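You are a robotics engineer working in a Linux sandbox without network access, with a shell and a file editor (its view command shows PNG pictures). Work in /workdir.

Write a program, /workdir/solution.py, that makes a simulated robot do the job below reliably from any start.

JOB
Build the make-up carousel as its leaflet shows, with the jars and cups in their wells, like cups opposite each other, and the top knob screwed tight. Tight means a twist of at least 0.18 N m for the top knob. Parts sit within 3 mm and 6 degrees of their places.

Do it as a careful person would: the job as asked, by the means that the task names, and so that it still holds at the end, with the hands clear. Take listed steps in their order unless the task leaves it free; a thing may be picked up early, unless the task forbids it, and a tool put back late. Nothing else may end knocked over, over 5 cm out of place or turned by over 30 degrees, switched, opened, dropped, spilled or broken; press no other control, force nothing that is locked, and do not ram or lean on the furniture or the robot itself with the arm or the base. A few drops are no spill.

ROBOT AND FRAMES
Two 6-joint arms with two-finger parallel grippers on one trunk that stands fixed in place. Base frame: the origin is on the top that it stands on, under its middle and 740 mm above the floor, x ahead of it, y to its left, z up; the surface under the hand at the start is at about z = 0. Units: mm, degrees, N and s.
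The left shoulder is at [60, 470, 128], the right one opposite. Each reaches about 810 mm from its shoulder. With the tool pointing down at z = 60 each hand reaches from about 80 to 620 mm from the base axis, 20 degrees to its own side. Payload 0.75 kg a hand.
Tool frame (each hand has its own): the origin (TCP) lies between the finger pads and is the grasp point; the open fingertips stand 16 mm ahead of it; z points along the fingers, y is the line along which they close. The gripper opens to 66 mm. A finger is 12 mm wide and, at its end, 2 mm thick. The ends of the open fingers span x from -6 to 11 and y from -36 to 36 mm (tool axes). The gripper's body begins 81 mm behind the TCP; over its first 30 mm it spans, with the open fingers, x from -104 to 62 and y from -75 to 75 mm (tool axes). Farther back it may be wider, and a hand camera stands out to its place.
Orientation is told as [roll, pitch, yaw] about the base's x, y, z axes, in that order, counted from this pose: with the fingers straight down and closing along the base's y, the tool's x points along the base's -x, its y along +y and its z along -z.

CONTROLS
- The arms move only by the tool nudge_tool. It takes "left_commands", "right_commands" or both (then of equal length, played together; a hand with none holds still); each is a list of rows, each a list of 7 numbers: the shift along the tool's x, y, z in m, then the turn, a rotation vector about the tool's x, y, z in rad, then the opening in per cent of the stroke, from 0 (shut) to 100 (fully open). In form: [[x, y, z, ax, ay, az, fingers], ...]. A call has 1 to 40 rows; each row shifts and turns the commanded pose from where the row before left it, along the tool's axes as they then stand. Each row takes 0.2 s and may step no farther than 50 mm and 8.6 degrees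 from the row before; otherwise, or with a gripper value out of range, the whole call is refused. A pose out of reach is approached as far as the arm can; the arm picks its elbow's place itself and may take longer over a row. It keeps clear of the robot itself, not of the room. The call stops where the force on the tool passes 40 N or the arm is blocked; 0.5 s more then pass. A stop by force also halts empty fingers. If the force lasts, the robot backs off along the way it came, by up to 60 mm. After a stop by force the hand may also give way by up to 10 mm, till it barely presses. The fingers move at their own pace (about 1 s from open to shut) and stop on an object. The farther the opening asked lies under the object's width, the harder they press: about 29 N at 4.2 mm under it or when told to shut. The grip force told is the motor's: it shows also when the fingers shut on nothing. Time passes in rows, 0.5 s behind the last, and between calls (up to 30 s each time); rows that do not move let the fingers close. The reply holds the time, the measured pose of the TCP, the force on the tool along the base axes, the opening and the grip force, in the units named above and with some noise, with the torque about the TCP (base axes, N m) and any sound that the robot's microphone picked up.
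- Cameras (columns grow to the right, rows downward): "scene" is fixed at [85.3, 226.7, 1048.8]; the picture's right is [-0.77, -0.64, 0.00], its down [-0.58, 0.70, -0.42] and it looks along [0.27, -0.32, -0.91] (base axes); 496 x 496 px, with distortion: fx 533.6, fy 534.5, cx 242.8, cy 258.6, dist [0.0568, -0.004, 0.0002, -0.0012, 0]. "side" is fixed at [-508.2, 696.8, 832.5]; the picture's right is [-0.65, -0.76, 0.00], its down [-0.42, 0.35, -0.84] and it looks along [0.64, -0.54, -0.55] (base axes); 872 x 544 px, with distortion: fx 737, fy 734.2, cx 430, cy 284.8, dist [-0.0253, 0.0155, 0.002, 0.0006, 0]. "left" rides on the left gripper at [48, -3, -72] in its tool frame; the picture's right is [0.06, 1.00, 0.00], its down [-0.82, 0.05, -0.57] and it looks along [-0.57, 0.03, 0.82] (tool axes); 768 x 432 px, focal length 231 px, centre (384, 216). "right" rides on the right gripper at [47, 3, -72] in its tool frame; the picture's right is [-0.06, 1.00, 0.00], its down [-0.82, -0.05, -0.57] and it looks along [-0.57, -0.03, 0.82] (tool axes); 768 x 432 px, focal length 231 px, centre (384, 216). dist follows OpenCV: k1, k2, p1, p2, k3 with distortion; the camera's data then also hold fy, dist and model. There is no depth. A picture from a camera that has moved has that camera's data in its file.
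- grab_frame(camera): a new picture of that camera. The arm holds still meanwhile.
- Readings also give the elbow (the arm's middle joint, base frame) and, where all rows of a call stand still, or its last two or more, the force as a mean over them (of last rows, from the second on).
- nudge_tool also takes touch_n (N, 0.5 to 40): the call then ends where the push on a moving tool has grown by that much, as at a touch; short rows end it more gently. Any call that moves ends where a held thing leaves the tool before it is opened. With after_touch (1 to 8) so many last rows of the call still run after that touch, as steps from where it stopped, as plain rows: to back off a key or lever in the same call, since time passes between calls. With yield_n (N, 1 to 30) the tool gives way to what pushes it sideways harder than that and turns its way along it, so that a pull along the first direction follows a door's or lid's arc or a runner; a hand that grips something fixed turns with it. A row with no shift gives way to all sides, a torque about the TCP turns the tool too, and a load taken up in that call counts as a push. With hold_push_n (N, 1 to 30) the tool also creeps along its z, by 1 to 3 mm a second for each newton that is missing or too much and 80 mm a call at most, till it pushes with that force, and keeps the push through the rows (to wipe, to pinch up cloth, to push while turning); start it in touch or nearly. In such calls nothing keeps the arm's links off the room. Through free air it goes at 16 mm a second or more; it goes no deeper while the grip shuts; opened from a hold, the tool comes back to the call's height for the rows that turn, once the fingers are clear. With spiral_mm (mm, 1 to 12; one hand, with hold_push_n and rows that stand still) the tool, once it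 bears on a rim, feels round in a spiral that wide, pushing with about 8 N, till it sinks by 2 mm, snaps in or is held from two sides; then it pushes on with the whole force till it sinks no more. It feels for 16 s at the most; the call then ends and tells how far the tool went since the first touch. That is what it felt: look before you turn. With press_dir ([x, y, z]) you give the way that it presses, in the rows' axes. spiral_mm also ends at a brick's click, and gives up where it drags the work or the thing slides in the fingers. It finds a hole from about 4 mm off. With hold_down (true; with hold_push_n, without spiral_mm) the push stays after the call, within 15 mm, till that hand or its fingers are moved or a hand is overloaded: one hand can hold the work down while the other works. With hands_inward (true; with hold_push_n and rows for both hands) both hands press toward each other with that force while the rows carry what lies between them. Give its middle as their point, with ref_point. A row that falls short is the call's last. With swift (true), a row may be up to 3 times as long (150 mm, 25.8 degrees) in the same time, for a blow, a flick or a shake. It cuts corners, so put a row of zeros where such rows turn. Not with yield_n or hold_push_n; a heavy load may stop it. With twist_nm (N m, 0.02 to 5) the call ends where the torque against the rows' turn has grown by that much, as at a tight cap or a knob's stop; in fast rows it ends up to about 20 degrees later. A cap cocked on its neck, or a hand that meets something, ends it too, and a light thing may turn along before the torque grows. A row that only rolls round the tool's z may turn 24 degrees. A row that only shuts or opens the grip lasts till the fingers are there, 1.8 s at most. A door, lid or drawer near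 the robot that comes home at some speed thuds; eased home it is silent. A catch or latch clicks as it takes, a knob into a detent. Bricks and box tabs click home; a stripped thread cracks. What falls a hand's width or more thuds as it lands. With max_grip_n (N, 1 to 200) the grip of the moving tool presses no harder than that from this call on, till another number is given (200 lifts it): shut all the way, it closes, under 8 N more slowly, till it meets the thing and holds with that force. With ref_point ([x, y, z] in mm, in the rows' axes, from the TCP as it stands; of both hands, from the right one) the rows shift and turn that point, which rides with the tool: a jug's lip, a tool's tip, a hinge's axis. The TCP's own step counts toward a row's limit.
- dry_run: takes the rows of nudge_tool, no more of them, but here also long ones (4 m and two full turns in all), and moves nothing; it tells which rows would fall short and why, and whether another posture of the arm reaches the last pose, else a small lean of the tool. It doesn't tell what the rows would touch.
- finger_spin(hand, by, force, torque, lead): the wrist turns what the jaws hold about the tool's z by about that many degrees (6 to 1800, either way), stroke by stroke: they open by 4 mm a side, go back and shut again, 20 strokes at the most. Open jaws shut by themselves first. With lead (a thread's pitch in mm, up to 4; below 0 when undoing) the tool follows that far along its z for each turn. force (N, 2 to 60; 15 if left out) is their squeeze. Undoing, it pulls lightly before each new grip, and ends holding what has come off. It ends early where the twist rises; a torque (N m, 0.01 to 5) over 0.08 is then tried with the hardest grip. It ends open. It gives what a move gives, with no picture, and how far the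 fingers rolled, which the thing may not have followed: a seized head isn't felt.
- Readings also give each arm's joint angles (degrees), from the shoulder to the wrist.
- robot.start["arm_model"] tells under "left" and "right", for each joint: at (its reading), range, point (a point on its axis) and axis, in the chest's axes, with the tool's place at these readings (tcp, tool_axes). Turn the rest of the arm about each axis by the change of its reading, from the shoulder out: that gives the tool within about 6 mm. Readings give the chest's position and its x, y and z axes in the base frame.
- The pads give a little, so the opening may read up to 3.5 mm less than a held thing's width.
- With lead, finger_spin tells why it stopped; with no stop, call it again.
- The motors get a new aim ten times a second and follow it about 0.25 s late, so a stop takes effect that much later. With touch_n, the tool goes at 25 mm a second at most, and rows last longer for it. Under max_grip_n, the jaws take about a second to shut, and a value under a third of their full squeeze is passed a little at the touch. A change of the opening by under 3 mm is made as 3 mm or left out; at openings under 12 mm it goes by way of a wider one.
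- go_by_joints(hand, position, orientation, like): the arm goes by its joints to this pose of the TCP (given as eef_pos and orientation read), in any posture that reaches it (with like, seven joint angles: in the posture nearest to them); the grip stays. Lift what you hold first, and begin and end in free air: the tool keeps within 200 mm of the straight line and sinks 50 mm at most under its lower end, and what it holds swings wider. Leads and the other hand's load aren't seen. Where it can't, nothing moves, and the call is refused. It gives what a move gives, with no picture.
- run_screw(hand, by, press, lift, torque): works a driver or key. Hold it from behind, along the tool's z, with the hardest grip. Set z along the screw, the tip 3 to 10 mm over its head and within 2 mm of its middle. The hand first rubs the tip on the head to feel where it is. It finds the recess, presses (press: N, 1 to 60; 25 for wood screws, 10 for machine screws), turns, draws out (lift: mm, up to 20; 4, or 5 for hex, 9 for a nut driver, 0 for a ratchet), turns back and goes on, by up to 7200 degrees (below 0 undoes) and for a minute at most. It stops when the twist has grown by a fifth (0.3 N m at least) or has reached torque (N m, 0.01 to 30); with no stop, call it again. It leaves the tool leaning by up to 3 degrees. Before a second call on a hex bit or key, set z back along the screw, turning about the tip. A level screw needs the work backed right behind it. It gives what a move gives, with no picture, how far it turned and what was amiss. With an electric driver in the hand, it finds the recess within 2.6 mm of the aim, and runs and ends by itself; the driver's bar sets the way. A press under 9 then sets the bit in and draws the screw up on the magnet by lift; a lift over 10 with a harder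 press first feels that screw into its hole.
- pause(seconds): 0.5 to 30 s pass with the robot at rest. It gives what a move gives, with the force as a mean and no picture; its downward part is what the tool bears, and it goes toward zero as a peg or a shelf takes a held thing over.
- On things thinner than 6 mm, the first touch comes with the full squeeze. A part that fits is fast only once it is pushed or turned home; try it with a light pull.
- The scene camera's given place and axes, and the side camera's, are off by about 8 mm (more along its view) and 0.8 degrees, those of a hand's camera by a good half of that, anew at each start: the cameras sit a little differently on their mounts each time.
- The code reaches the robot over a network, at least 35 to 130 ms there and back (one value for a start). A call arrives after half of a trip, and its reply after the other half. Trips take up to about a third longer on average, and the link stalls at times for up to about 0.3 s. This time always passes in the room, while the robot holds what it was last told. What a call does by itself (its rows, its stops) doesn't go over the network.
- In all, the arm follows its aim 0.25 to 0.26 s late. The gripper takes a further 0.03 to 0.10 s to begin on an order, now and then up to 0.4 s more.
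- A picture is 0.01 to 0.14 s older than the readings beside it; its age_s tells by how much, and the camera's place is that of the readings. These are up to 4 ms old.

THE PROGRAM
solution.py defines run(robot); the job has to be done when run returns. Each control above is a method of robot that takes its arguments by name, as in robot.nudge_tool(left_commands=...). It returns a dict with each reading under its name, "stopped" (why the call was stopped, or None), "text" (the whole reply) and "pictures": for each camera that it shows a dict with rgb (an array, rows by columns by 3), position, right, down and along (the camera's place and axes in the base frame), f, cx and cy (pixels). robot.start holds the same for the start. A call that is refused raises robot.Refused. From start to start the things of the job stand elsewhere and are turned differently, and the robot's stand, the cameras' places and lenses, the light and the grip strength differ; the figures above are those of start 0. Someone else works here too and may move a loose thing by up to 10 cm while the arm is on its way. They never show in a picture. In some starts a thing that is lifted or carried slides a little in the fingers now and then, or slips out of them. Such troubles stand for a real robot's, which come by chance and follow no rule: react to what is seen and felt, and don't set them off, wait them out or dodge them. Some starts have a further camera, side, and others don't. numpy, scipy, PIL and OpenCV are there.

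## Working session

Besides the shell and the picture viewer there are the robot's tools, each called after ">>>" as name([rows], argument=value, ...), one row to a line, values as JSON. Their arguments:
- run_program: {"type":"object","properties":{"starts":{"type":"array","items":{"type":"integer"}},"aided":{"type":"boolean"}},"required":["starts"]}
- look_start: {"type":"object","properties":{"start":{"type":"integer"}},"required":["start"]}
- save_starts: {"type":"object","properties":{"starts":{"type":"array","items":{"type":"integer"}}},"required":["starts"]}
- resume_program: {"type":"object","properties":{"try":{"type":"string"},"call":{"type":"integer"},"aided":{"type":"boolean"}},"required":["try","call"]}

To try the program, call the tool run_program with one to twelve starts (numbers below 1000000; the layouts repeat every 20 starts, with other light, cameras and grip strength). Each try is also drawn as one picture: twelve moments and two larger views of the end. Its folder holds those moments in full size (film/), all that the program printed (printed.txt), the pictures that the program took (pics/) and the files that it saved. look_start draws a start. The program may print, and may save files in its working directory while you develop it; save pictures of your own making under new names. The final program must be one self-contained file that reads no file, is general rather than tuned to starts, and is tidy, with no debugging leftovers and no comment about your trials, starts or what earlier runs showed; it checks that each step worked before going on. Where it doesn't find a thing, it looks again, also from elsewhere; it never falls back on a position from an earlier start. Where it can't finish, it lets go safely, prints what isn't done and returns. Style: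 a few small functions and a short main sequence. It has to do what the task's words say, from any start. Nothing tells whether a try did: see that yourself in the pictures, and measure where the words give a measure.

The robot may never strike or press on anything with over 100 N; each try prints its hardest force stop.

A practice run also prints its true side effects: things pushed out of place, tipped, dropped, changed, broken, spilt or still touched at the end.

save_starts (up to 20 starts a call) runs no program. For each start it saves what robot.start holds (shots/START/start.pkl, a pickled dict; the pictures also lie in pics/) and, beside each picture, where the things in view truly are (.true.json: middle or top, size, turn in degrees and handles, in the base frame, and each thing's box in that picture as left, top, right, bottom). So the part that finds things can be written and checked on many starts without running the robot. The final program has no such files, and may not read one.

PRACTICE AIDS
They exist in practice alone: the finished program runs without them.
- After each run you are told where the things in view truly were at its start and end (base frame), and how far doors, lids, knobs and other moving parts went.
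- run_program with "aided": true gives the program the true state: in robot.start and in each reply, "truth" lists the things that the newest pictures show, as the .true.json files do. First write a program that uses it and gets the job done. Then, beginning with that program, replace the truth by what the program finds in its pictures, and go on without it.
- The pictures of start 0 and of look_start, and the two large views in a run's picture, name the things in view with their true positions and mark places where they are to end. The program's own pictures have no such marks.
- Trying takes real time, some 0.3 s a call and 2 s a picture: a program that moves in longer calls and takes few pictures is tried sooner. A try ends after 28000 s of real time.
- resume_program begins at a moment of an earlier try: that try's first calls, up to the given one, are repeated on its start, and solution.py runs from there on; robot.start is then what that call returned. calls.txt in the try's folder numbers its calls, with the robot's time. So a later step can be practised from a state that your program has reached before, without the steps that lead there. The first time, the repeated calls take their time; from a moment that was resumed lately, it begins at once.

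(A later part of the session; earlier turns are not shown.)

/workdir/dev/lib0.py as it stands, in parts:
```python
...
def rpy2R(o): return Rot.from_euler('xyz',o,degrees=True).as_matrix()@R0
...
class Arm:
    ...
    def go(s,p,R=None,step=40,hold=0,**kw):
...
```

```bash
cd /workdir; ls runs/*/ runs/002_start0/*; cat runs/002_start0/calls.txt | cut -c1-200| head -40; head -30 runs/002_start0/printed.txt
```

```text
runs/002_start0/calls.txt
runs/002_start0/film.png
runs/002_start0/printed.txt
runs/002_start0/solution.py

runs/002_start0/:
calls.txt
film
film.png
pics
printed.txt
solution.py

runs/002_start0/film:
00_0s.png
01_0s.png
02_5s.png
03_5s.png
04_11s.png
05_11s.png
06_16s.png
07_16s.png
08_21s.png
09_21s.png
10_21s.png
11_21s.png

runs/002_start0/pics:
000_left.json
000_left.png
000_right.json
000_right.png
000_scene.json
000_scene.png
000_side.json
000_side.png
003_left.json
003_left.png
005_left.json
005_left.png
007_left.json
007_left.png
010_left.json
010_left.png
013_left.json
013_left.png
015_left.json
015_left.png
018_left.json
018_left.png
022_right.json
022_right.png
025_right.json
025_right.png
027_right.json
027_right.png
030_right.json
030_right.png
031_scene.json
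031_scene.png
032_side.json
032_side.png
1 1.4 s nudge_tool
2 2.5 s nudge_tool
3 2.6 s grab_frame
4 3.4 s nudge_tool
5 3.5 s grab_frame
6 4.2 s nudge_tool
7 4.2 s grab_frame
8 5.0 s nudge_tool
9 5.1 s grab_frame
10 7.5 s nudge_tool
11 8.9 s nudge_tool
12 8.9 s grab_frame
13 9.7 s nudge_tool
14 9.7 s grab_frame
15 10.7 s nudge_tool
16 10.7 s grab_frame
17 11.8 s nudge_tool
18 13.4 s nudge_tool
19 14.5 s nudge_tool
20 14.6 s grab_frame
21 15.9 s nudge_tool
22 16.0 s grab_frame
23 17.5 s nudge_tool
24 17.6 s grab_frame
25 18.9 s nudge_tool
26 20.4 s nudge_tool
27 20.5 s grab_frame
28 20.5 s grab_frame
29 20.6 s grab_frame
right t 1.4 cmd [ 330. -400.  280.] [0. 0. 0.] got [ 330.8 -399.2  277.9] [0.1, 0.5, 0.0] F [3.4, 1.5, 2.3] None []
time: 1.4
left_eef_pos: [347.4, 62.0, 222.4]
left_orientation: [0.7, 0.5, -0.3]
left_contact_force: [1.4, -2.5, 2.2]
left_ft_torque: [0.04, 0.08, 0.0]
left_grip_width: 66.1
left_grasp_force: 0.2
left_joint angles: [54.9, 32.3, 0.0, 43.7, 0.0, 104.9, 54.5]
left_elbow: [181.0, 298.0, 349.8]
right_eef_pos: [330.8, -399.2, 277.9]
right_orientation: [0.1, 0.5, 0.0]
right_contact_force: [3.4, 1.5, 2.3]
right_ft_torque: [0.0, 0.09, -0.01]
right_grip_width: 66.1
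right_grasp_force: 0.0
right_joint angles: [14.5, -14.1, 0.0, 95.7, 0.3, 98.9, 14.5]
right_elbow: [45.1, -474.1, 434.0]
right joints allow a turn about the tool's z of: [160.0, -190.0]
chest position: [0.1, 0.0, 127.9]
chest axes: [[1.0, 0.0, 0.0], [0.0, 1.0, 0.0], [0.0, 0.0, 1.0]]
left t 2.5 cmd [470.  20. 240.] [0. 0. 0.] got [376.2  51.6 233.2] [-0.3, -0.3, -0.2] F [-0.2, 1.9, -1.1] None []
left t 3.4 cmd [510.  20. 220.] [0. 0. 0.] got [379.4  52.2 227.5] [0.2, 0.1, -0.2] F [-1.3, 1.1, 1.1] None []
left t 4.2 cmd [510. -60. 220.] [0. 0. 0.] got [379.7  52.2 226. ] [0.4, 0.2, -0.2] F [-1.2, 1.6, 0.2] None []
left t 5.0 cmd [ 510. -130.  220.] [0. 0. 0.] got [379.8  52.1 225.7] [0.4, 0.2, -0.2] F [-1.0, 1.1, 0.0] None []
taken dict_keys(['stopped', 'text', 'taken', 'truth', 'pictures'])
left t 7.5 cmd [425. 140. 240.] [0. 0. 0.] got [297.8 320.9 245.5] [0.1, 0.3, -0.2] F [3.9, -2.5, 0.5] None []
left t 8.9 cmd [425. 140. 110.] [0. 0. 0.] got [296.5 322.6 120.7] [-0.4, -0.2, -0.2] F [0.4, -0.2, 2.3] None []
left t 9.7 cmd [400. 140.  85.] [0. 0. 0.] got [272.  323.2  91.7] [0.1, 0.5, -0.4] F [3.3, -2.0, 0.9] None []
left t 10.7 cmd [440. 140.  95.] [0. 0. 0.] got [307.5 324.6 100.2] [-0.2, 0.2, -0.2] F [-2.6, 1.5, -0.2] None []
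```

View /workdir/runs/002_start0/film.png

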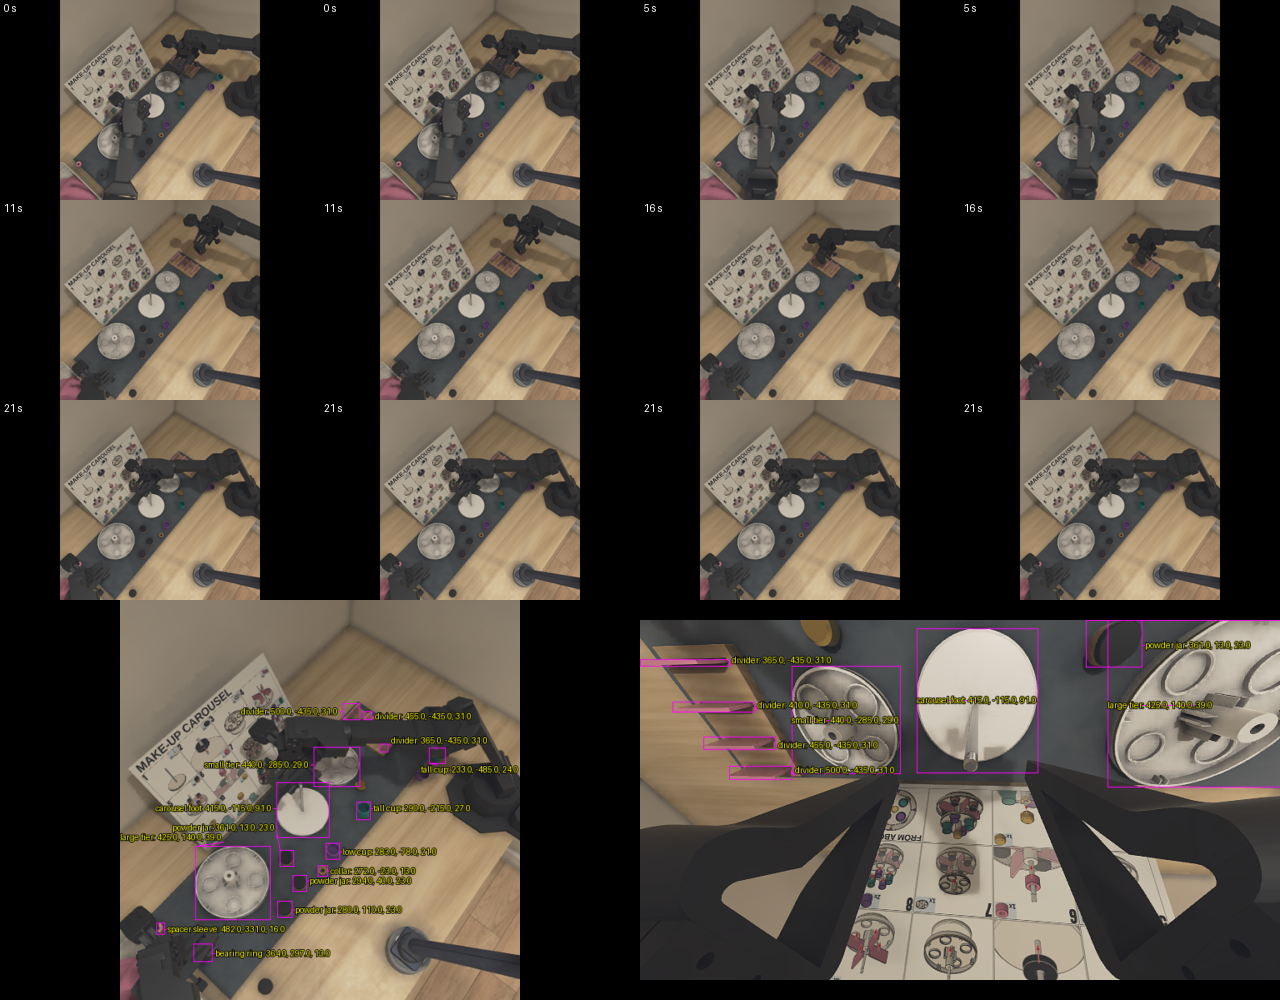

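```bash
cd /workdir; cat > dev/mont.py <<'E'
import sys
from PIL import Image, ImageDraw
def mont(files,out,cols=2,scale=1.0,crop=None):
    ims=[]
    for f in files:
        im=Image.open(f).convert('RGB')
        if crop: im=im.crop(crop)
        im=im.resize((int(im.width*scale),int(im.height*scale)),Image.BICUBIC)
        ImageDraw.Draw(im).text((3,3),'/'.join(f.split('/')[-1:]),fill=(255,255,0)); ims.append(im)
    w=max(i.width for i in ims);h=max(i.height for i in ims)
    W=Image.new('RGB',(w*cols,h*((len(ims)+cols-1)//cols)))
    for j,i in enumerate(ims): W.paste(i,((j%cols)*w,(j//cols)*h))
    W.save(out)
if __name__=='__main__':
    import argparse
    a=argparse.ArgumentParser();a.add_argument('f',nargs='+');a.add_argument('-o',default='/tmp/m.png');a.add_argument('-c',type=int,default=2);a.add_argument('-s',type=float,default=1);a.add_argument('-x',default=None)
    a=a.parse_args(); mont(a.f,a.o,a.c,a.s,tuple(map(int,a.x.split(','))) if a.x else None)
E
cd runs/002_start0/pics; python3 ../../../dev/mont.py 022_right.png 025_right.png 027_right.png 030_right.png -s 1.3
```

```text
(no output)
```

View /tmp/m.png

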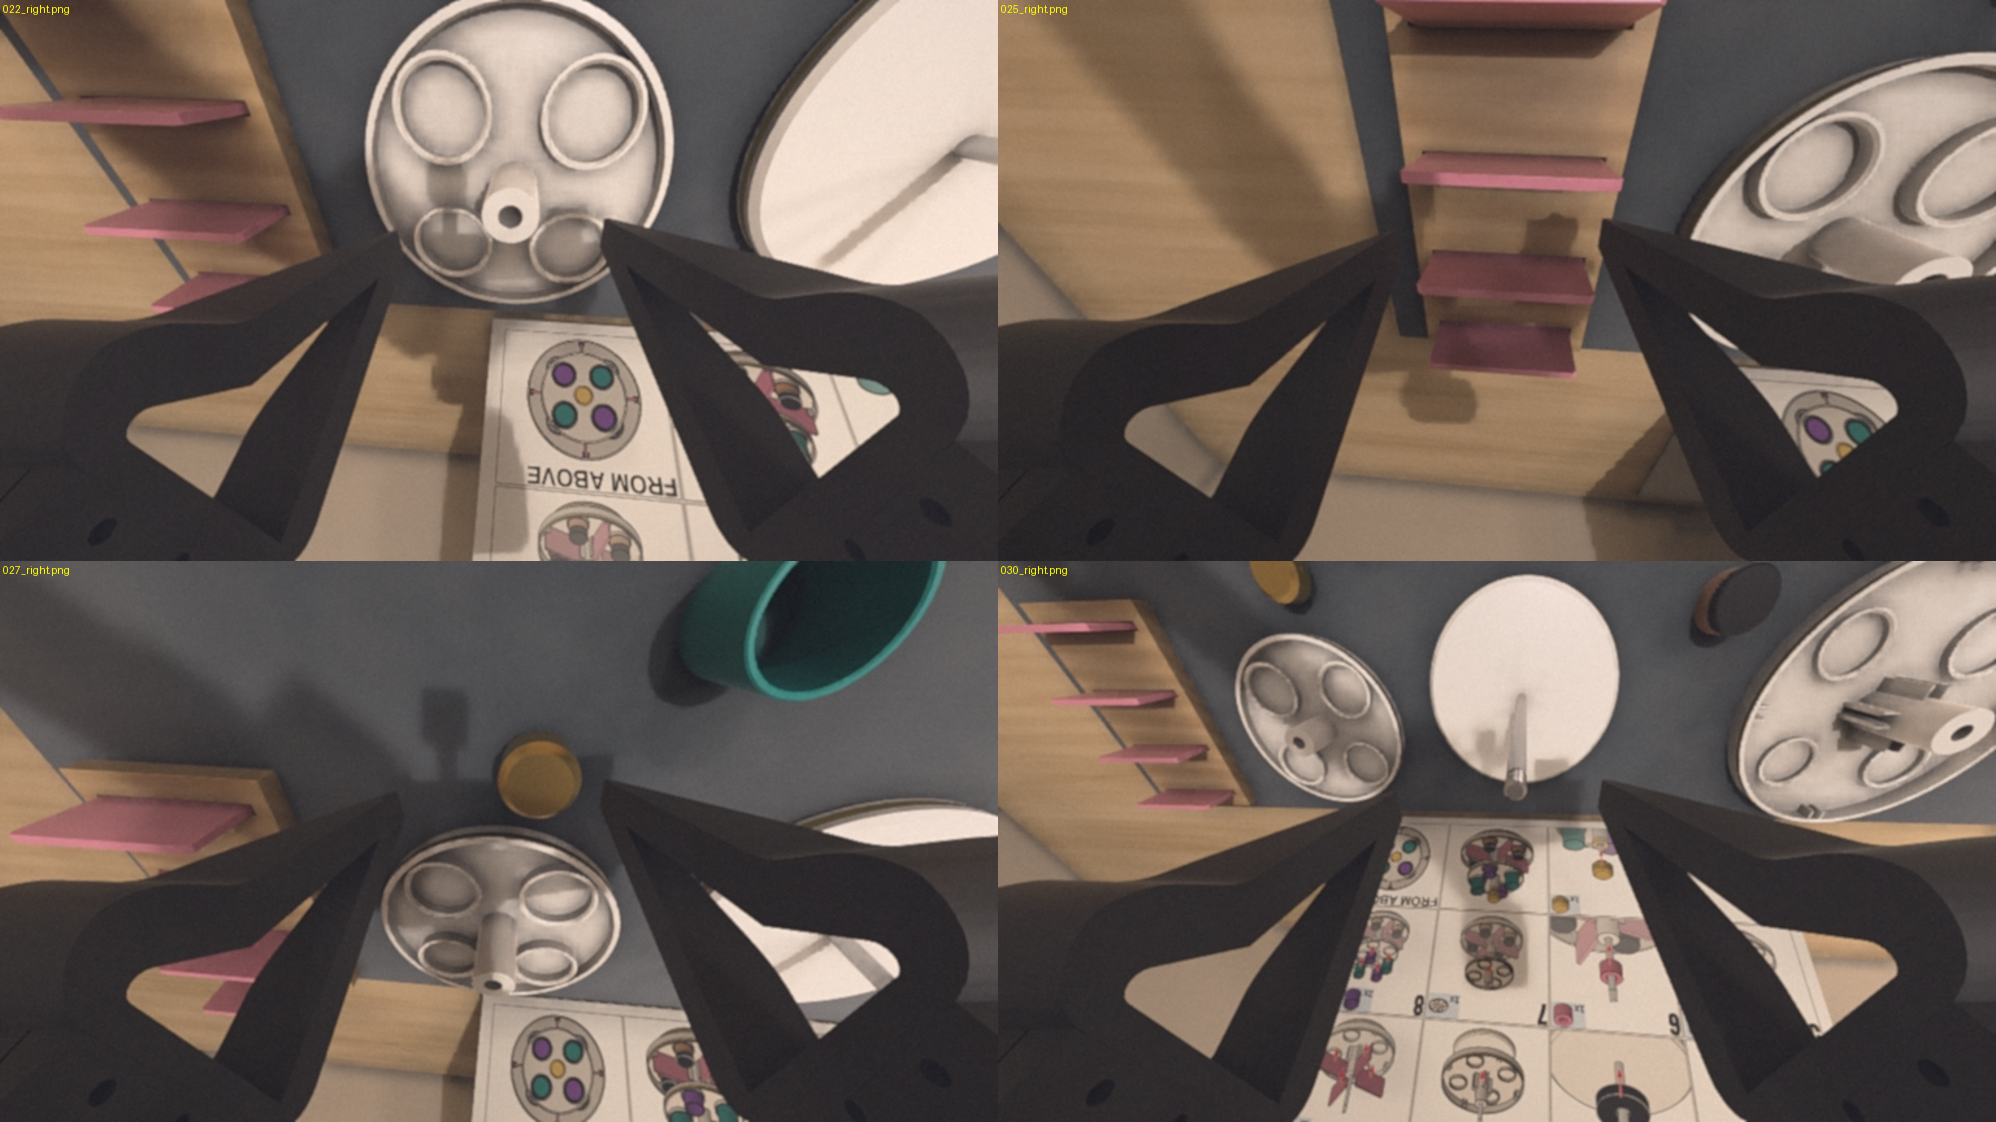

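```bash
cd /workdir; cat dev/lib0.py > solution.py; cat >> solution.py <<'E'
def run(robot):
    L,Rr=Arm(robot,'left'),Arm(robot,'right')
    def gl(): return robot.grab_frame(camera='left')
    def gr(): return robot.grab_frame(camera='right')
    D=rpy2R([0,0,0])
    Rr.go([330,-400,250],D)
    L.go([425,140,200],D); r=gl(); print(r['truth'])
    L.go([425,140,100]); gl()
    L.go([445,140,95]); gl()
    L.go([385,140,95]); gl()
    L.go([425,140,100],rpy2R([0,0,-45])); gl()
    L.go([425,140,100],rpy2R([0,0,0]))
    L.go([425,200,100]); gl()
    L.go([425,200,60]); gl()
    L.go([425,200,110]);
    L.go([364,297,110]); L.go([364,297,45]); gl()
    L.go([364,297,110]); L.go([482,300,110]);L.go([482,300,55]); gl()
    L.go([482,300,110]);L.go([280,110,110]);L.go([280,110,60]); gl()
    L.go([280,110,110]);L.go([272,-23,100]);L.go([272,-23,45]); gl()
    L.go([272,-23,100]);L.go([300,200,200])
    Rr.go([500,-200,200]);gr()
    Rr.go([500,-150,210]);gr()
    Rr.go([510,-220,120]);gr()
    Rr.go([500,-200,200]);
    Rr.go([450,-200,220],rpy2R([0,-20,0]));gr()
    Rr.go([500,-150,240],rpy2R([0,-20,0]));gr()
    Rr.go([480,-50,260],rpy2R([0,-30,0]));gr()
    Rr.go([530,-50,260],rpy2R([0,-30,0]));gr()
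E
```

```text
(no output)
```

>>> run_program(starts=[0], aided=true)

```text
start 0: the program ran to its end; ended at 37 s after 49 calls; force stops 0; side effects: none; picture: runs/003_start0/film.png
truly, at the start (base frame, mm): carousel foot middle [415.0, -115.0, 91.0], turned -16.0 degrees; bearing ring middle [364.0, 297.0, 13.0], turned -159.0 degrees; spacer sleeve middle [482.0, 331.0, 16.0], turned 93.0 degrees; collar middle [272.0, -23.0, 13.0], turned -90.0 degrees; large tier middle [425.0, 140.0, 39.0], turned -90.0 degrees; small tier middle [440.0, -285.0, 29.0], turned -90.0 degrees; divider middle [365.0, -435.0, 31.0], turned -90.0 degrees; powder jar middle [294.0, 40.0, 23.0], turned 21.0 degrees; tall cup middle [290.0, -215.0, 27.0], turned -90.0 degrees; divider middle [410.0, -435.0, 31.0], turned -90.0 degrees; powder jar middle [280.0, 110.0, 23.0], turned -90.0 degrees; low cup middle [283.0, -78.0, 21.0], turned -113.0 degrees; divider middle [455.0, -435.0, 31.0], turned -90.0 degrees; powder jar middle [361.0, 13.0, 23.0], turned -52.0 degrees; tall cup middle [233.0, -485.0, 24.0], turned -35.0 degrees; divider middle [500.0, -435.0, 31.0], turned -90.0 degrees
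truly, at the end (base frame, mm): carousel foot middle [415.0, -115.0, 91.0], turned -16.0 degrees; bearing ring middle [364.0, 297.0, 13.0], turned -159.0 degrees; spacer sleeve middle [482.0, 331.0, 16.0], turned 93.0 degrees; collar middle [272.0, -23.0, 13.0], turned -90.0 degrees; large tier middle [425.0, 140.0, 39.0], turned -90.0 degrees; small tier middle [440.0, -285.0, 29.0], turned -90.0 degrees; divider middle [365.0, -435.0, 31.0], turned -90.0 degrees; powder jar middle [294.0, 40.0, 23.0], turned 21.0 degrees; tall cup middle [290.0, -215.0, 27.0], turned -90.0 degrees; divider middle [410.0, -435.0, 31.0], turned -90.0 degrees; powder jar middle [280.0, 110.0, 23.0], turned -90.0 degrees; low cup middle [283.0, -78.0, 21.0], turned -113.0 degrees; divider middle [455.0, -435.0, 31.0], turned -90.0 degrees; powder jar middle [361.0, 13.0, 23.0], turned -52.0 degrees; tall cup middle [233.0, -485.0, 24.0], turned -35.0 degrees; divider middle [500.0, -435.0, 31.0], turned -90.0 degrees
8.7] [0.6, 1.2, 0.0] F [0.9, -0.1, -2.2] None []
left t 12.9 cmd [364. 297. 110.] [0. 0. 0.] got [364.9 295.4 107. ] [-0.1, 0.5, 0.0] F [3.9, -1.2, 0.3] None []
left t 13.9 cmd [364. 297.  45.] [0. 0. 0.] got [365.5 295.2  49.8] [-0.6, -0.5, 0.0] F [0.3, -0.2, 1.3] None []
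left t 14.9 cmd [364. 297. 110.] [0. 0. 0.] got [361.3 297.3 102.5] [0.1, 0.9, -0.1] F [0.2, -0.1, -3.0] None []
left t 16.0 cmd [482. 300. 110.] [0. 0. 0.] got [478.3 300.8 110.4] [-0.4, 0.2, 0.1] F [-4.1, 1.2, -0.9] None []
left t 16.9 cmd [482. 300.  55.] [0. 0. 0.] got [482.5 299.1  60.4] [-0.6, -0.3, 0.1] F [0.9, 0.5, 0.9] None []
left t 17.9 cmd [482. 300. 110.] [0. 0. 0.] got [478.8 300.4  98.4] [0.1, 1.5, 0.0] F [1.2, -0.6, -2.7] None []
left t 19.9 cmd [280. 110. 110.] [0. 0. 0.] got [277.1 113.3 112.6] [-0.2, -0.1, -0.4] F [-1.0, 3.1, 0.4] None []
left t 20.8 cmd [280. 110.  60.] [0. 0. 0.] got [280.4 108.6  67.8] [-0.6, -0.4, -0.2] F [0.0, -0.9, 2.3] None []
left t 21.8 cmd [280. 110. 110.] [0. 0. 0.] got [278.  112.4 102.4] [1.0, 0.5, -0.2] F [0.4, -0.3, -1.8] None []
left t 23.1 cmd [272. -23. 100.] [0. 0. 0.] got [271.3 -20.5 101.7] [0.1, -0.1, -0.3] F [-2.2, 5.7, -0.9] None []
left t 24.2 cmd [272. -23.  45.] [0. 0. 0.] got [272.7 -23.   52.4] [-0.5, -0.4, -0.2] F [-0.1, -1.0, 1.3] None []
left t 25.2 cmd [272. -23. 100.] [0. 0. 0.] got [271.2 -20.4  84.9] [1.6, 0.5, -0.1] F [0.2, -1.0, -2.1] None []
left t 27.1 cmd [300. 200. 200.] [0. 0. 0.] got [302.3 198.9 197.5] [0.0, -0.1, 0.1] F [2.8, -4.4, 0.7] None []
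right t 29.1 cmd [ 500. -200.  200.] [0. 0. 0.] got [ 497.3 -200.5  198.8] [0.1, 0.5, 0.2] F [-5.7, -3.0, -1.9] None []
right t 30.1 cmd [ 500. -150.  210.] [0. 0. 0.] got [ 498.4 -160.7  201.3] [-0.5, 1.1, 0.4] F [-1.8, -0.3, 1.0] None []
right t 31.6 cmd [ 510. -220.  120.] [0. 0. 0.] got [ 511.2 -231.8  108.4] [-0.3, 1.2, -0.4] F [6.6, 4.4, -1.1] None []
right t 32.9 cmd [ 500. -200.  200.] [0. 0. 0.] got [ 498.  -213.2  195.7] [0.0, 0.6, 0.1] F [-5.4, -3.3, -3.4] None []
right t 34.2 cmd [ 450. -200.  220.] [  0. -20.   0.] got [ 450.8 -211.3  210.8] [-0.1, -19.1, 0.1] F [4.4, 3.6, 1.6] None []
right t 35.2 cmd [ 500. -150.  240.] [  0. -20.   0.] got [ 499.4 -164.2  238.4] [0.2, -20.0, -0.3] F [-4.8, -4.6, -2.7] None []
right t 36.5 cmd [480. -50. 260.] [  0. -30.   0.] got [477.2 -60.  256.3] [-0.3, -29.7, 0.6] F [-4.5, -5.5, -3.1] None []
right t 37.3 cmd [530. -50. 260.] [  0. -30.   0.] got [487.7 -61.2 252. ] [-1.0, -29.4, 0.7] F [-2.4, -2.2, -1.3] None []
```

```bash
cd /workdir/runs/003_start0/pics; ls *.png | tr '\n' ' '; f=$(ls *_left.png | tail -n +2); python3 ../../../dev/mont.py $(echo $f | cut -d' ' -f2-7) -s 1.3; python3 ../../../dev/mont.py $(echo $f | cut -d' ' -f8-) -s 2 -x 230,80,540,260 -o /tmp/m2.png;  python3 ../../../dev/mont.py $(ls *_right.png | tail -n 4) -s 1.3 -o /tmp/m3.png
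```

```text
000_left.png 000_right.png 000_scene.png 000_side.png 003_left.png 005_left.png 007_left.png 010_left.png 012_left.png 015_left.png 018_left.png 022_left.png 027_left.png 031_left.png 036_left.png 041_right.png 043_right.png 045_right.png 049_right.png 051_right.png 053_right.png 055_right.png 
```

View /tmp/m.png

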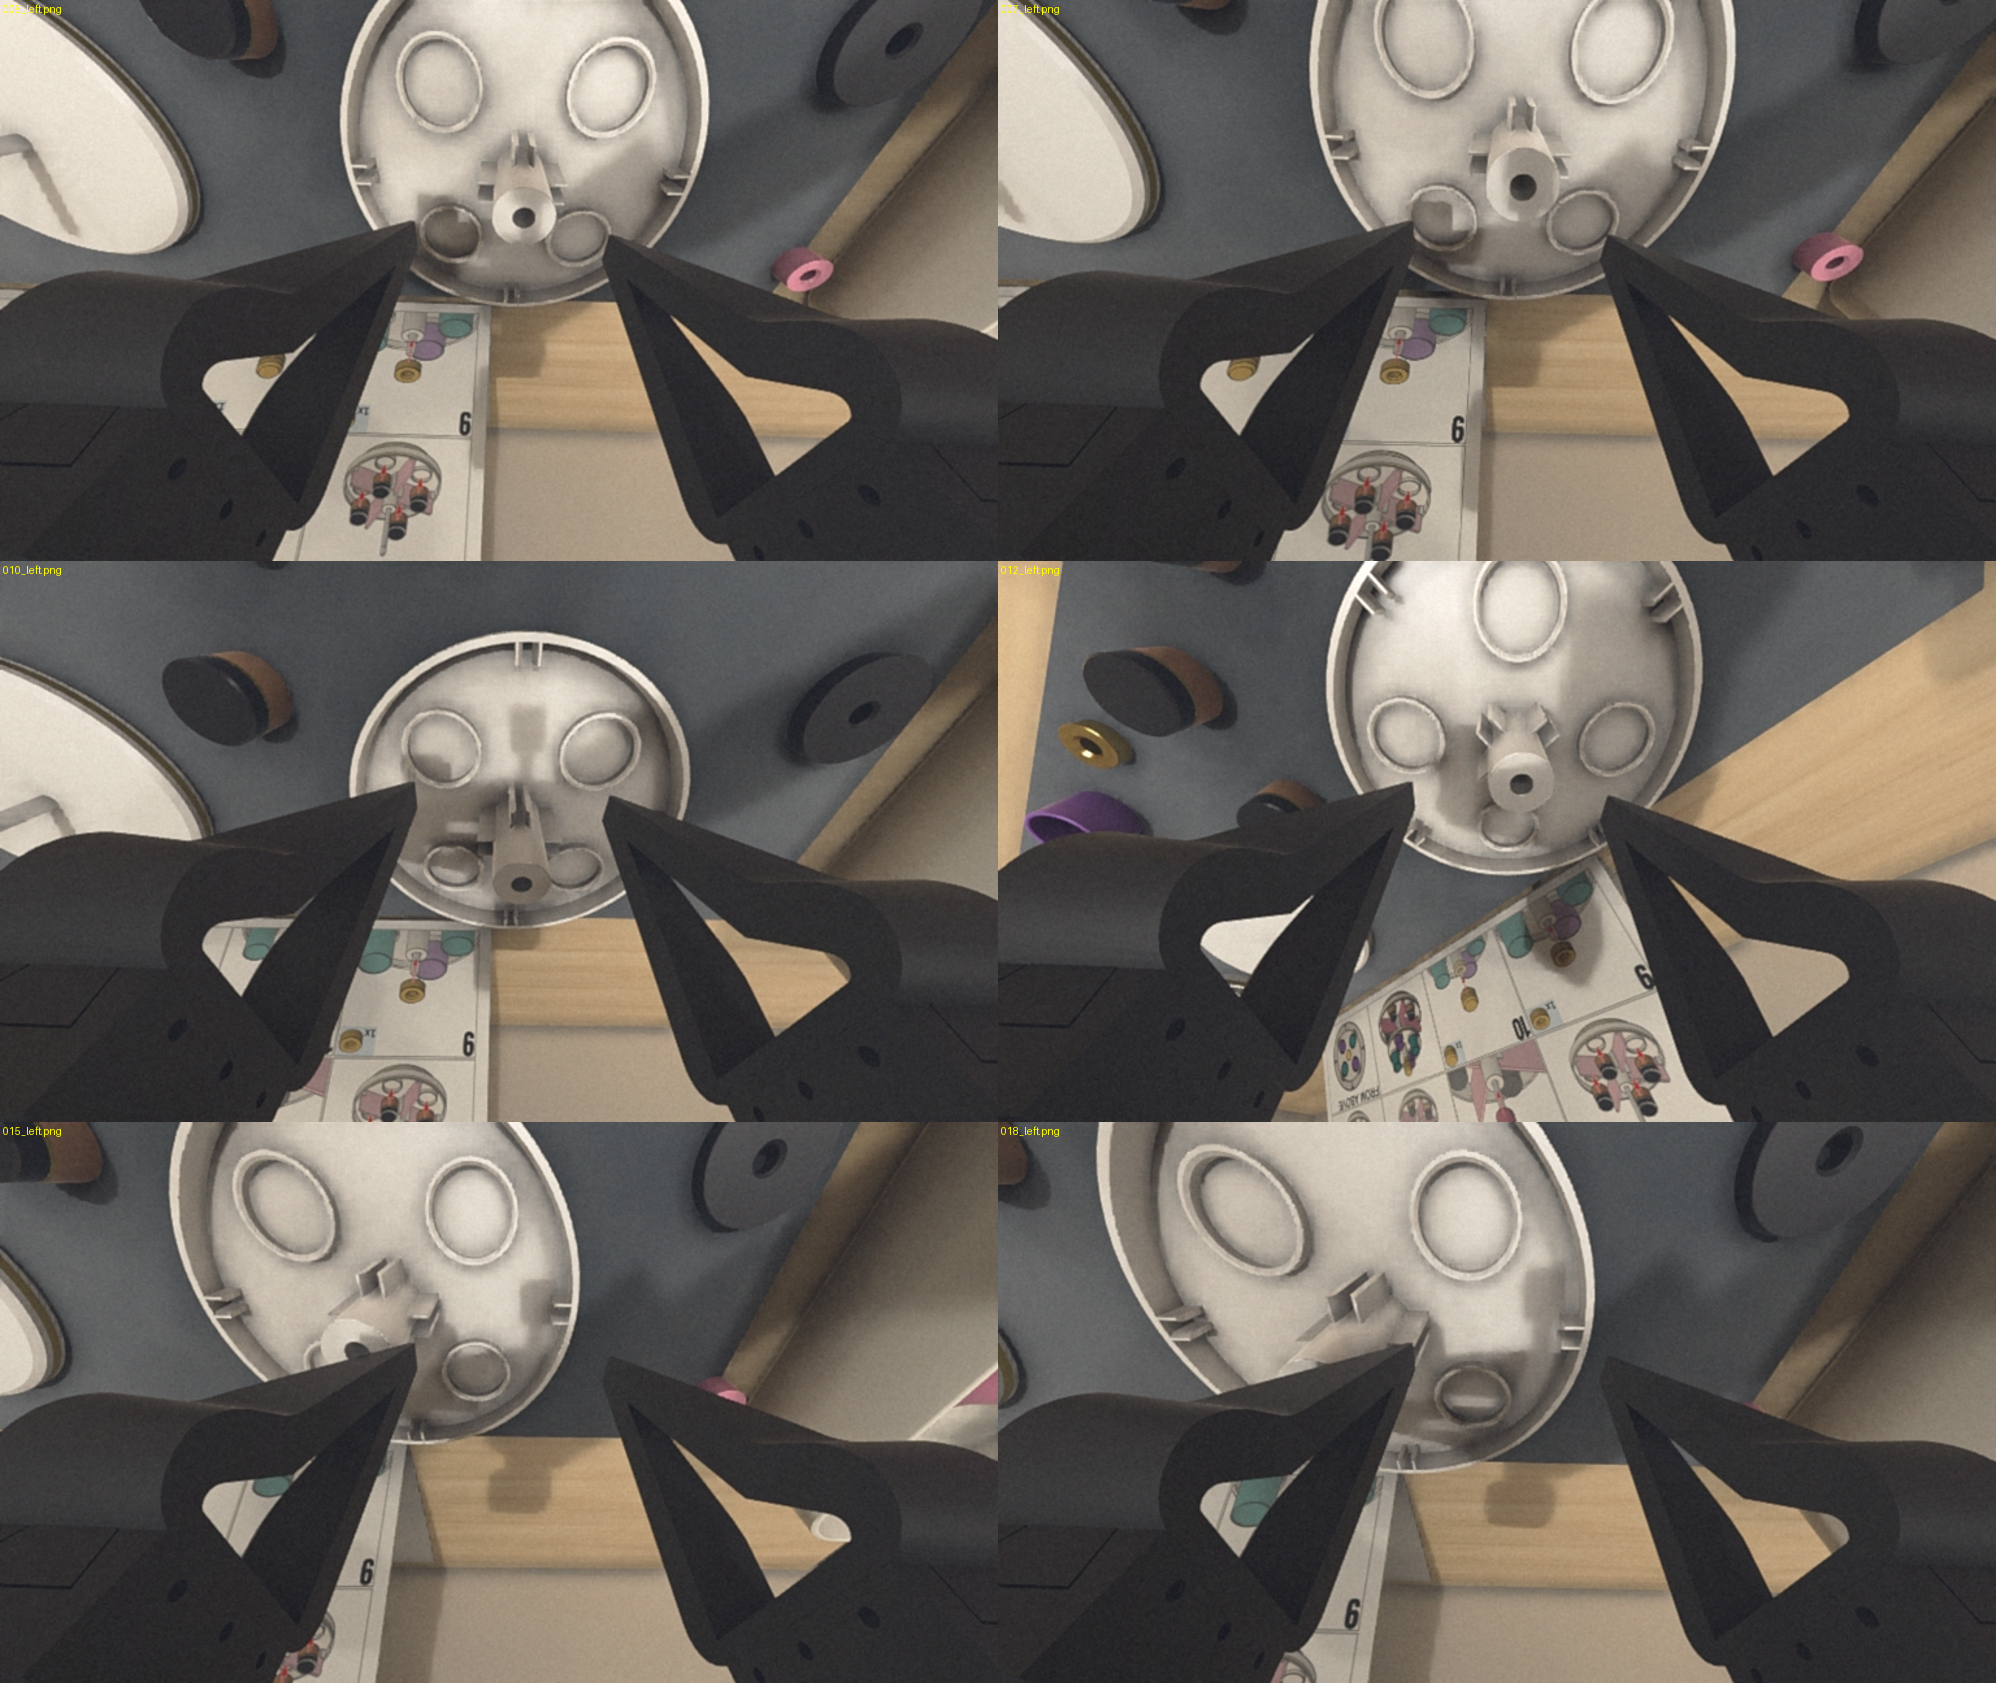

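View /tmp/m2.png

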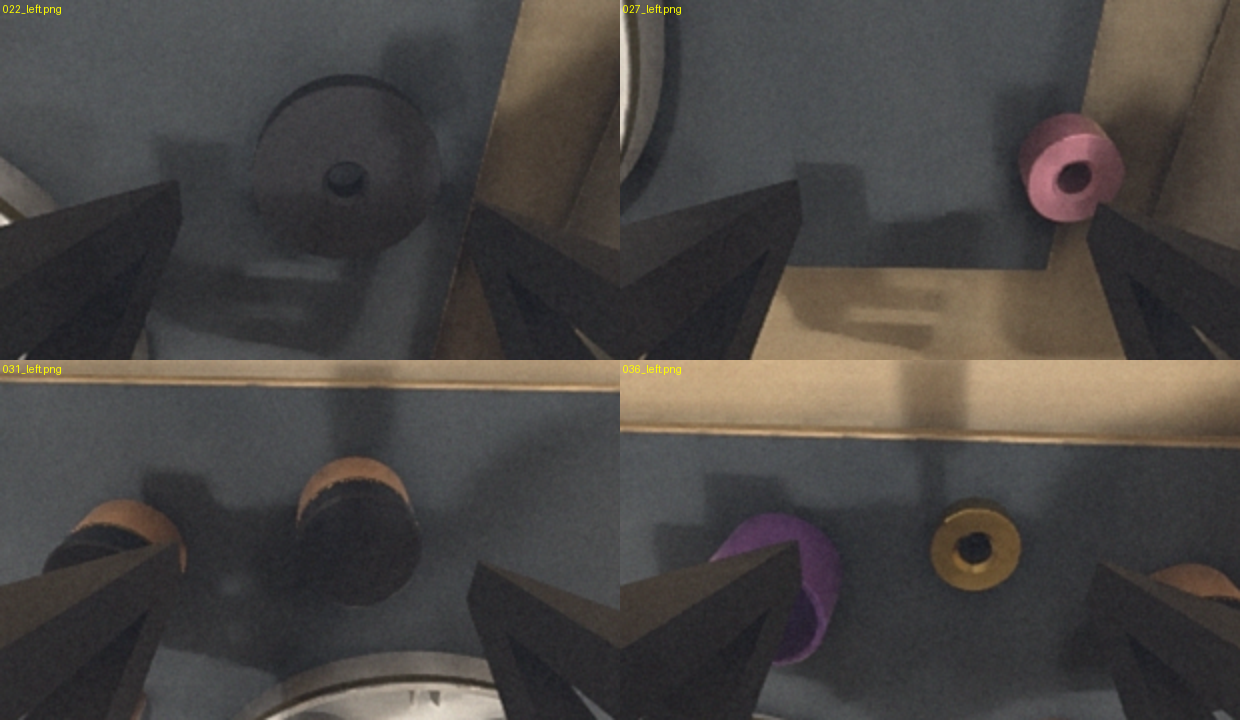

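View /tmp/m3.png

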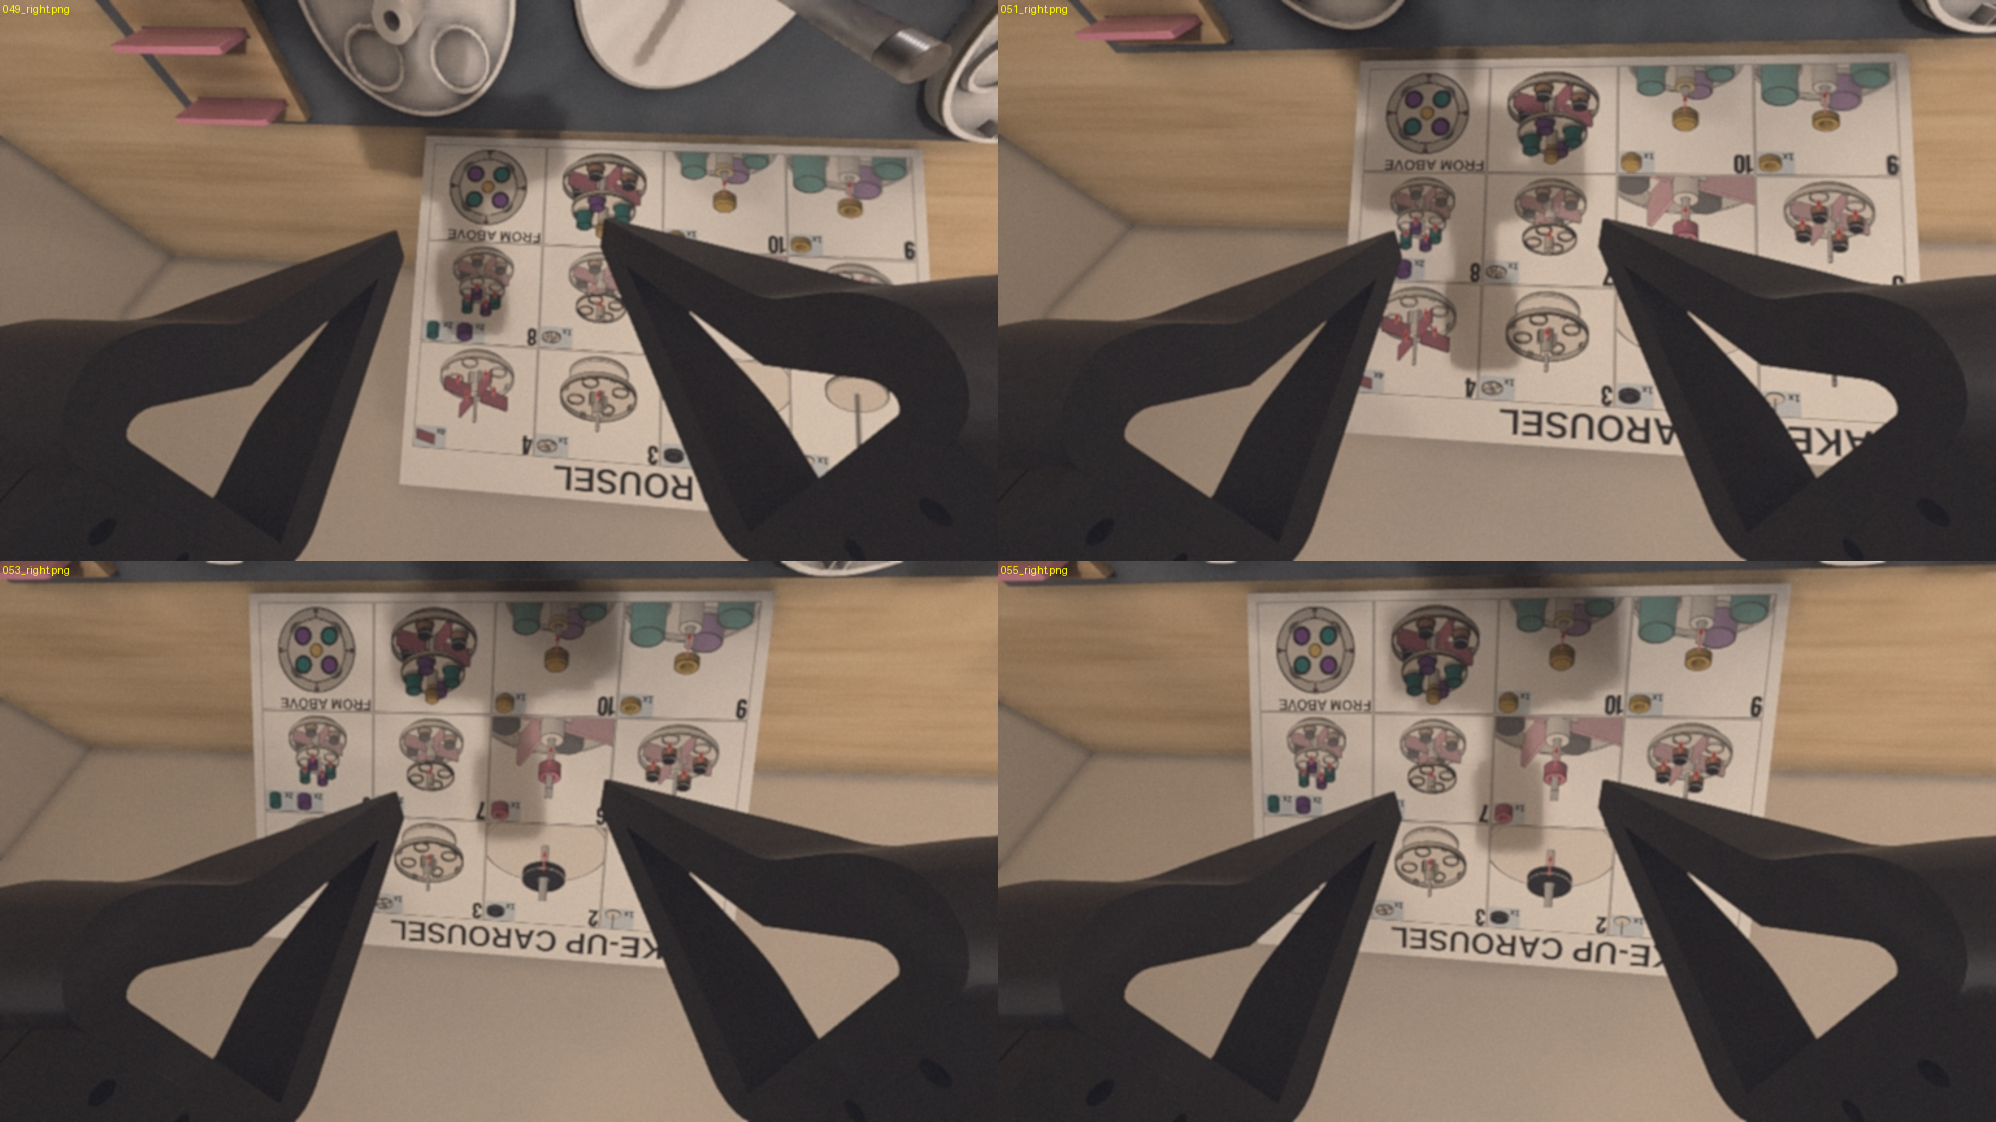

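```bash
cd /workdir; cat > /tmp/a.py <<'E'
import pickle,sys,numpy as np
sys.path.insert(0,'dev')
from lib0 import *
np.set_printoptions(suppress=True,precision=3,linewidth=200)
for s in range(20):
    d=pickle.load(open(f'shots/{s}/start.pkl','rb'))
    o=[]
    for h in ('left','right'):
        p=d['pictures'][h]; R=rpy2R(d[h+'_orientation']); t=np.array(d[h+'_eef_pos'])
        o.append(f"{(R.T@(p['position']-t)).round(1)} {(R.T@p['along']).round(2)} f{p['f']} {p['cx']} {p['rgb'].shape[:2]} {p.get('dist','')}")
    p=d['pictures']['scene']
    print(s,*o,'|',p['position'].round(),p['f'],p['dist'][:2], d['pictures']['side']['position'].round())
E
python3 /tmp/a.py; cd shots; python3 ../dev/mont.py $(for i in 1 2 4 5 7 9 10 12 14 16 18 19; do echo $i/pics/000_left.png; done) -c 3 -s 0.85
```

```text
0 [ 48.4  -2.8 -70.7] [-0.57  0.03  0.82] f231.4 384.0 (432, 768)  [ 47.2   1.7 -70.8] [-0.57 -0.03  0.82] f231.4 384.0 (432, 768)  | [  85.  227. 1049.] 533.6 [ 0.057 -0.004] [-508.  697.  832.]
1 [ 46.8  -3.3 -68.7] [-0.57  0.03  0.82] f231.4 384.0 (432, 768)  [ 46.5   2.3 -70.9] [-0.57 -0.04  0.82] f231.4 384.0 (432, 768)  | [  81. -352. 1035.] 504.8 [ 0.057 -0.004] [-268.  637. 1066.]
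2 [ 47.2  -3.5 -71.1] [-0.57  0.04  0.82] f231.4 384.0 (432, 768)  [ 46.9   3.5 -71.3] [-0.57 -0.03  0.82] f231.4 384.0 (432, 768)  | [  90.  -62. 1063.] 467.5 [ 0.057 -0.004] [ 512. -475.  912.]
3 [ 47.9  -2.5 -71.1] [-0.57  0.04  0.82] f231.4 384.0 (432, 768)  [ 47.6   2.2 -71.2] [-0.57 -0.03  0.82] f231.4 384.0 (432, 768)  | [ -56.  -28. 1390.] 666.6 [ 0.057 -0.004] [435. 663. 813.]
4 [ 47.5  -3.7 -70.7] [-0.57  0.03  0.82] f231.4 384.0 (432, 768)  [ 46.9   3.  -71.1] [-0.57 -0.03  0.82] f231.4 384.0 (432, 768)  | [ -26.  -85. 1032.] 479.4 [ 0.057 -0.004] [-222.  857.  981.]
5 [ 46.9  -3.3 -70.9] [-0.57  0.03  0.82] f231.4 384.0 (432, 768)  [ 47.5   3.5 -70.7] [-0.57 -0.03  0.82] f231.4 384.0 (432, 768)  | [ 161. -161. 1430.] 655.8 [ 0.057 -0.004] [-188. -547.  802.]
6 [ 47.5  -2.1 -70.8] [-0.57  0.04  0.82] f231.4 384.0 (432, 768)  [ 48.1   2.6 -71.2] [-0.57 -0.03  0.82] f231.4 384.0 (432, 768)  | [  80.  -74. 1070.] 467.0 [ 0.057 -0.004] [ 572. -441.  916.]
7 [ 47.6  -3.4 -71. ] [-0.57  0.04  0.82] f231.4 384.0 (432, 768)  [ 46.8   2.9 -71. ] [-0.58 -0.03  0.82] f231.4 384.0 (432, 768)  | [ 102. -174. 1054.] 503.4 [ 0.057 -0.004] [ 417. 1027.  960.]
8 [ 47.3  -3.3 -70.8] [-0.57  0.03  0.82] f231.4 384.0 (432, 768)  [ 46.6   2.8 -71. ] [-0.57 -0.04  0.82] f231.4 384.0 (432, 768)  | [-101. -205. 1400.] 676.0 [ 0.057 -0.004] [600. 592. 793.]
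9 [ 47.3  -2.4 -70.7] [-0.57  0.03  0.82] f231.4 384.0 (432, 768)  [ 48.    2.4 -70.8] [-0.57 -0.03  0.82] f231.4 384.0 (432, 768)  | [ 110. -181. 1047.] 498.6 [ 0.057 -0.004] [518. 523. 885.]
10 [ 47.   -2.3 -70.8] [-0.57  0.03  0.82] f231.4 384.0 (432, 768)  [ 48.5   2.7 -70.8] [-0.58 -0.04  0.82] f231.4 384.0 (432, 768)  | [ -75.  -93. 1406.] 667.9 [ 0.057 -0.004] [502. 773. 702.]
11 [ 47.8  -3.5 -70.7] [-0.57  0.04  0.82] f231.4 384.0 (432, 768)  [ 46.8   2.8 -70.9] [-0.57 -0.03  0.82] f231.4 384.0 (432, 768)  | [  16. -222. 1022.] 480.2 [ 0.057 -0.004] [ 589. -419.  923.]
12 [ 47.3  -3.3 -70.8] [-0.57  0.04  0.82] f231.4 384.0 (432, 768)  [ 47.3   3.2 -71. ] [-0.57 -0.03  0.82] f231.4 384.0 (432, 768)  | [ 100.    1. 1106.] 503.9 [ 0.057 -0.004] [-542.  900. 1346.]
13 [ 48.3  -3.  -70.8] [-0.57  0.03  0.82] f231.4 384.0 (432, 768)  [ 47.2   2.  -71.2] [-0.57 -0.04  0.82] f231.4 384.0 (432, 768)  | [  33. -104. 1060.] 451.0 [ 0.057 -0.004] [-479.  747.  896.]
14 [ 47.6  -2.  -70.8] [-0.57  0.03  0.82] f231.4 384.0 (432, 768)  [ 48.3   2.1 -70.8] [-0.57 -0.03  0.82] f231.4 384.0 (432, 768)  | [ 109.  -96. 1082.] 483.0 [ 0.057 -0.004] [604. 349. 928.]
15 [ 47.9  -2.4 -70.5] [-0.57  0.03  0.82] f231.4 384.0 (432, 768)  [ 48.1   2.2 -70.8] [-0.57 -0.03  0.82] f231.4 384.0 (432, 768)  | [ -51. -165. 1380.] 676.0 [ 0.057 -0.004] [-401. 1011. 1290.]
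16 [ 47.3  -2.2 -70.8] [-0.57  0.04  0.82] f231.4 384.0 (432, 768)  [ 48.5   2.9 -70.8] [-0.57 -0.03  0.82] f231.4 384.0 (432, 768)  | [-142.  -99. 1365.] 676.0 [ 0.057 -0.004] [418. 781. 709.]
17 [ 47.7  -2.4 -70.7] [-0.57  0.03  0.82] f231.4 384.0 (432, 768)  [ 48.3   2.6 -70.8] [-0.57 -0.03  0.82] f231.4 384.0 (432, 768)  | [-131. -150. 1367.] 632.1 [ 0.057 -0.004] [452. 577. 909.]
18 [ 48.   -2.5 -70.7] [-0.58  0.03  0.82] f231.4 384.0 (432, 768)  [ 47.9   2.2 -70.8] [-0.58 -0.03  0.82] f231.4 384.0 (432, 768)  | [ 379. -175. 1440.] 676.0 [ 0.057 -0.004] [ -78. -453.  891.]
19 [ 46.9  -3.  -70.8] [-0.57  0.03  0.82] f231.4 384.0 (432, 768)  [ 47.5   3.4 -71. ] [-0.57 -0.03  0.82] f231.4 384.0 (432, 768)  | [-143. -114. 1376.] 659.9 [ 0.057 -0.004] [-122.  751. 1038.]
```

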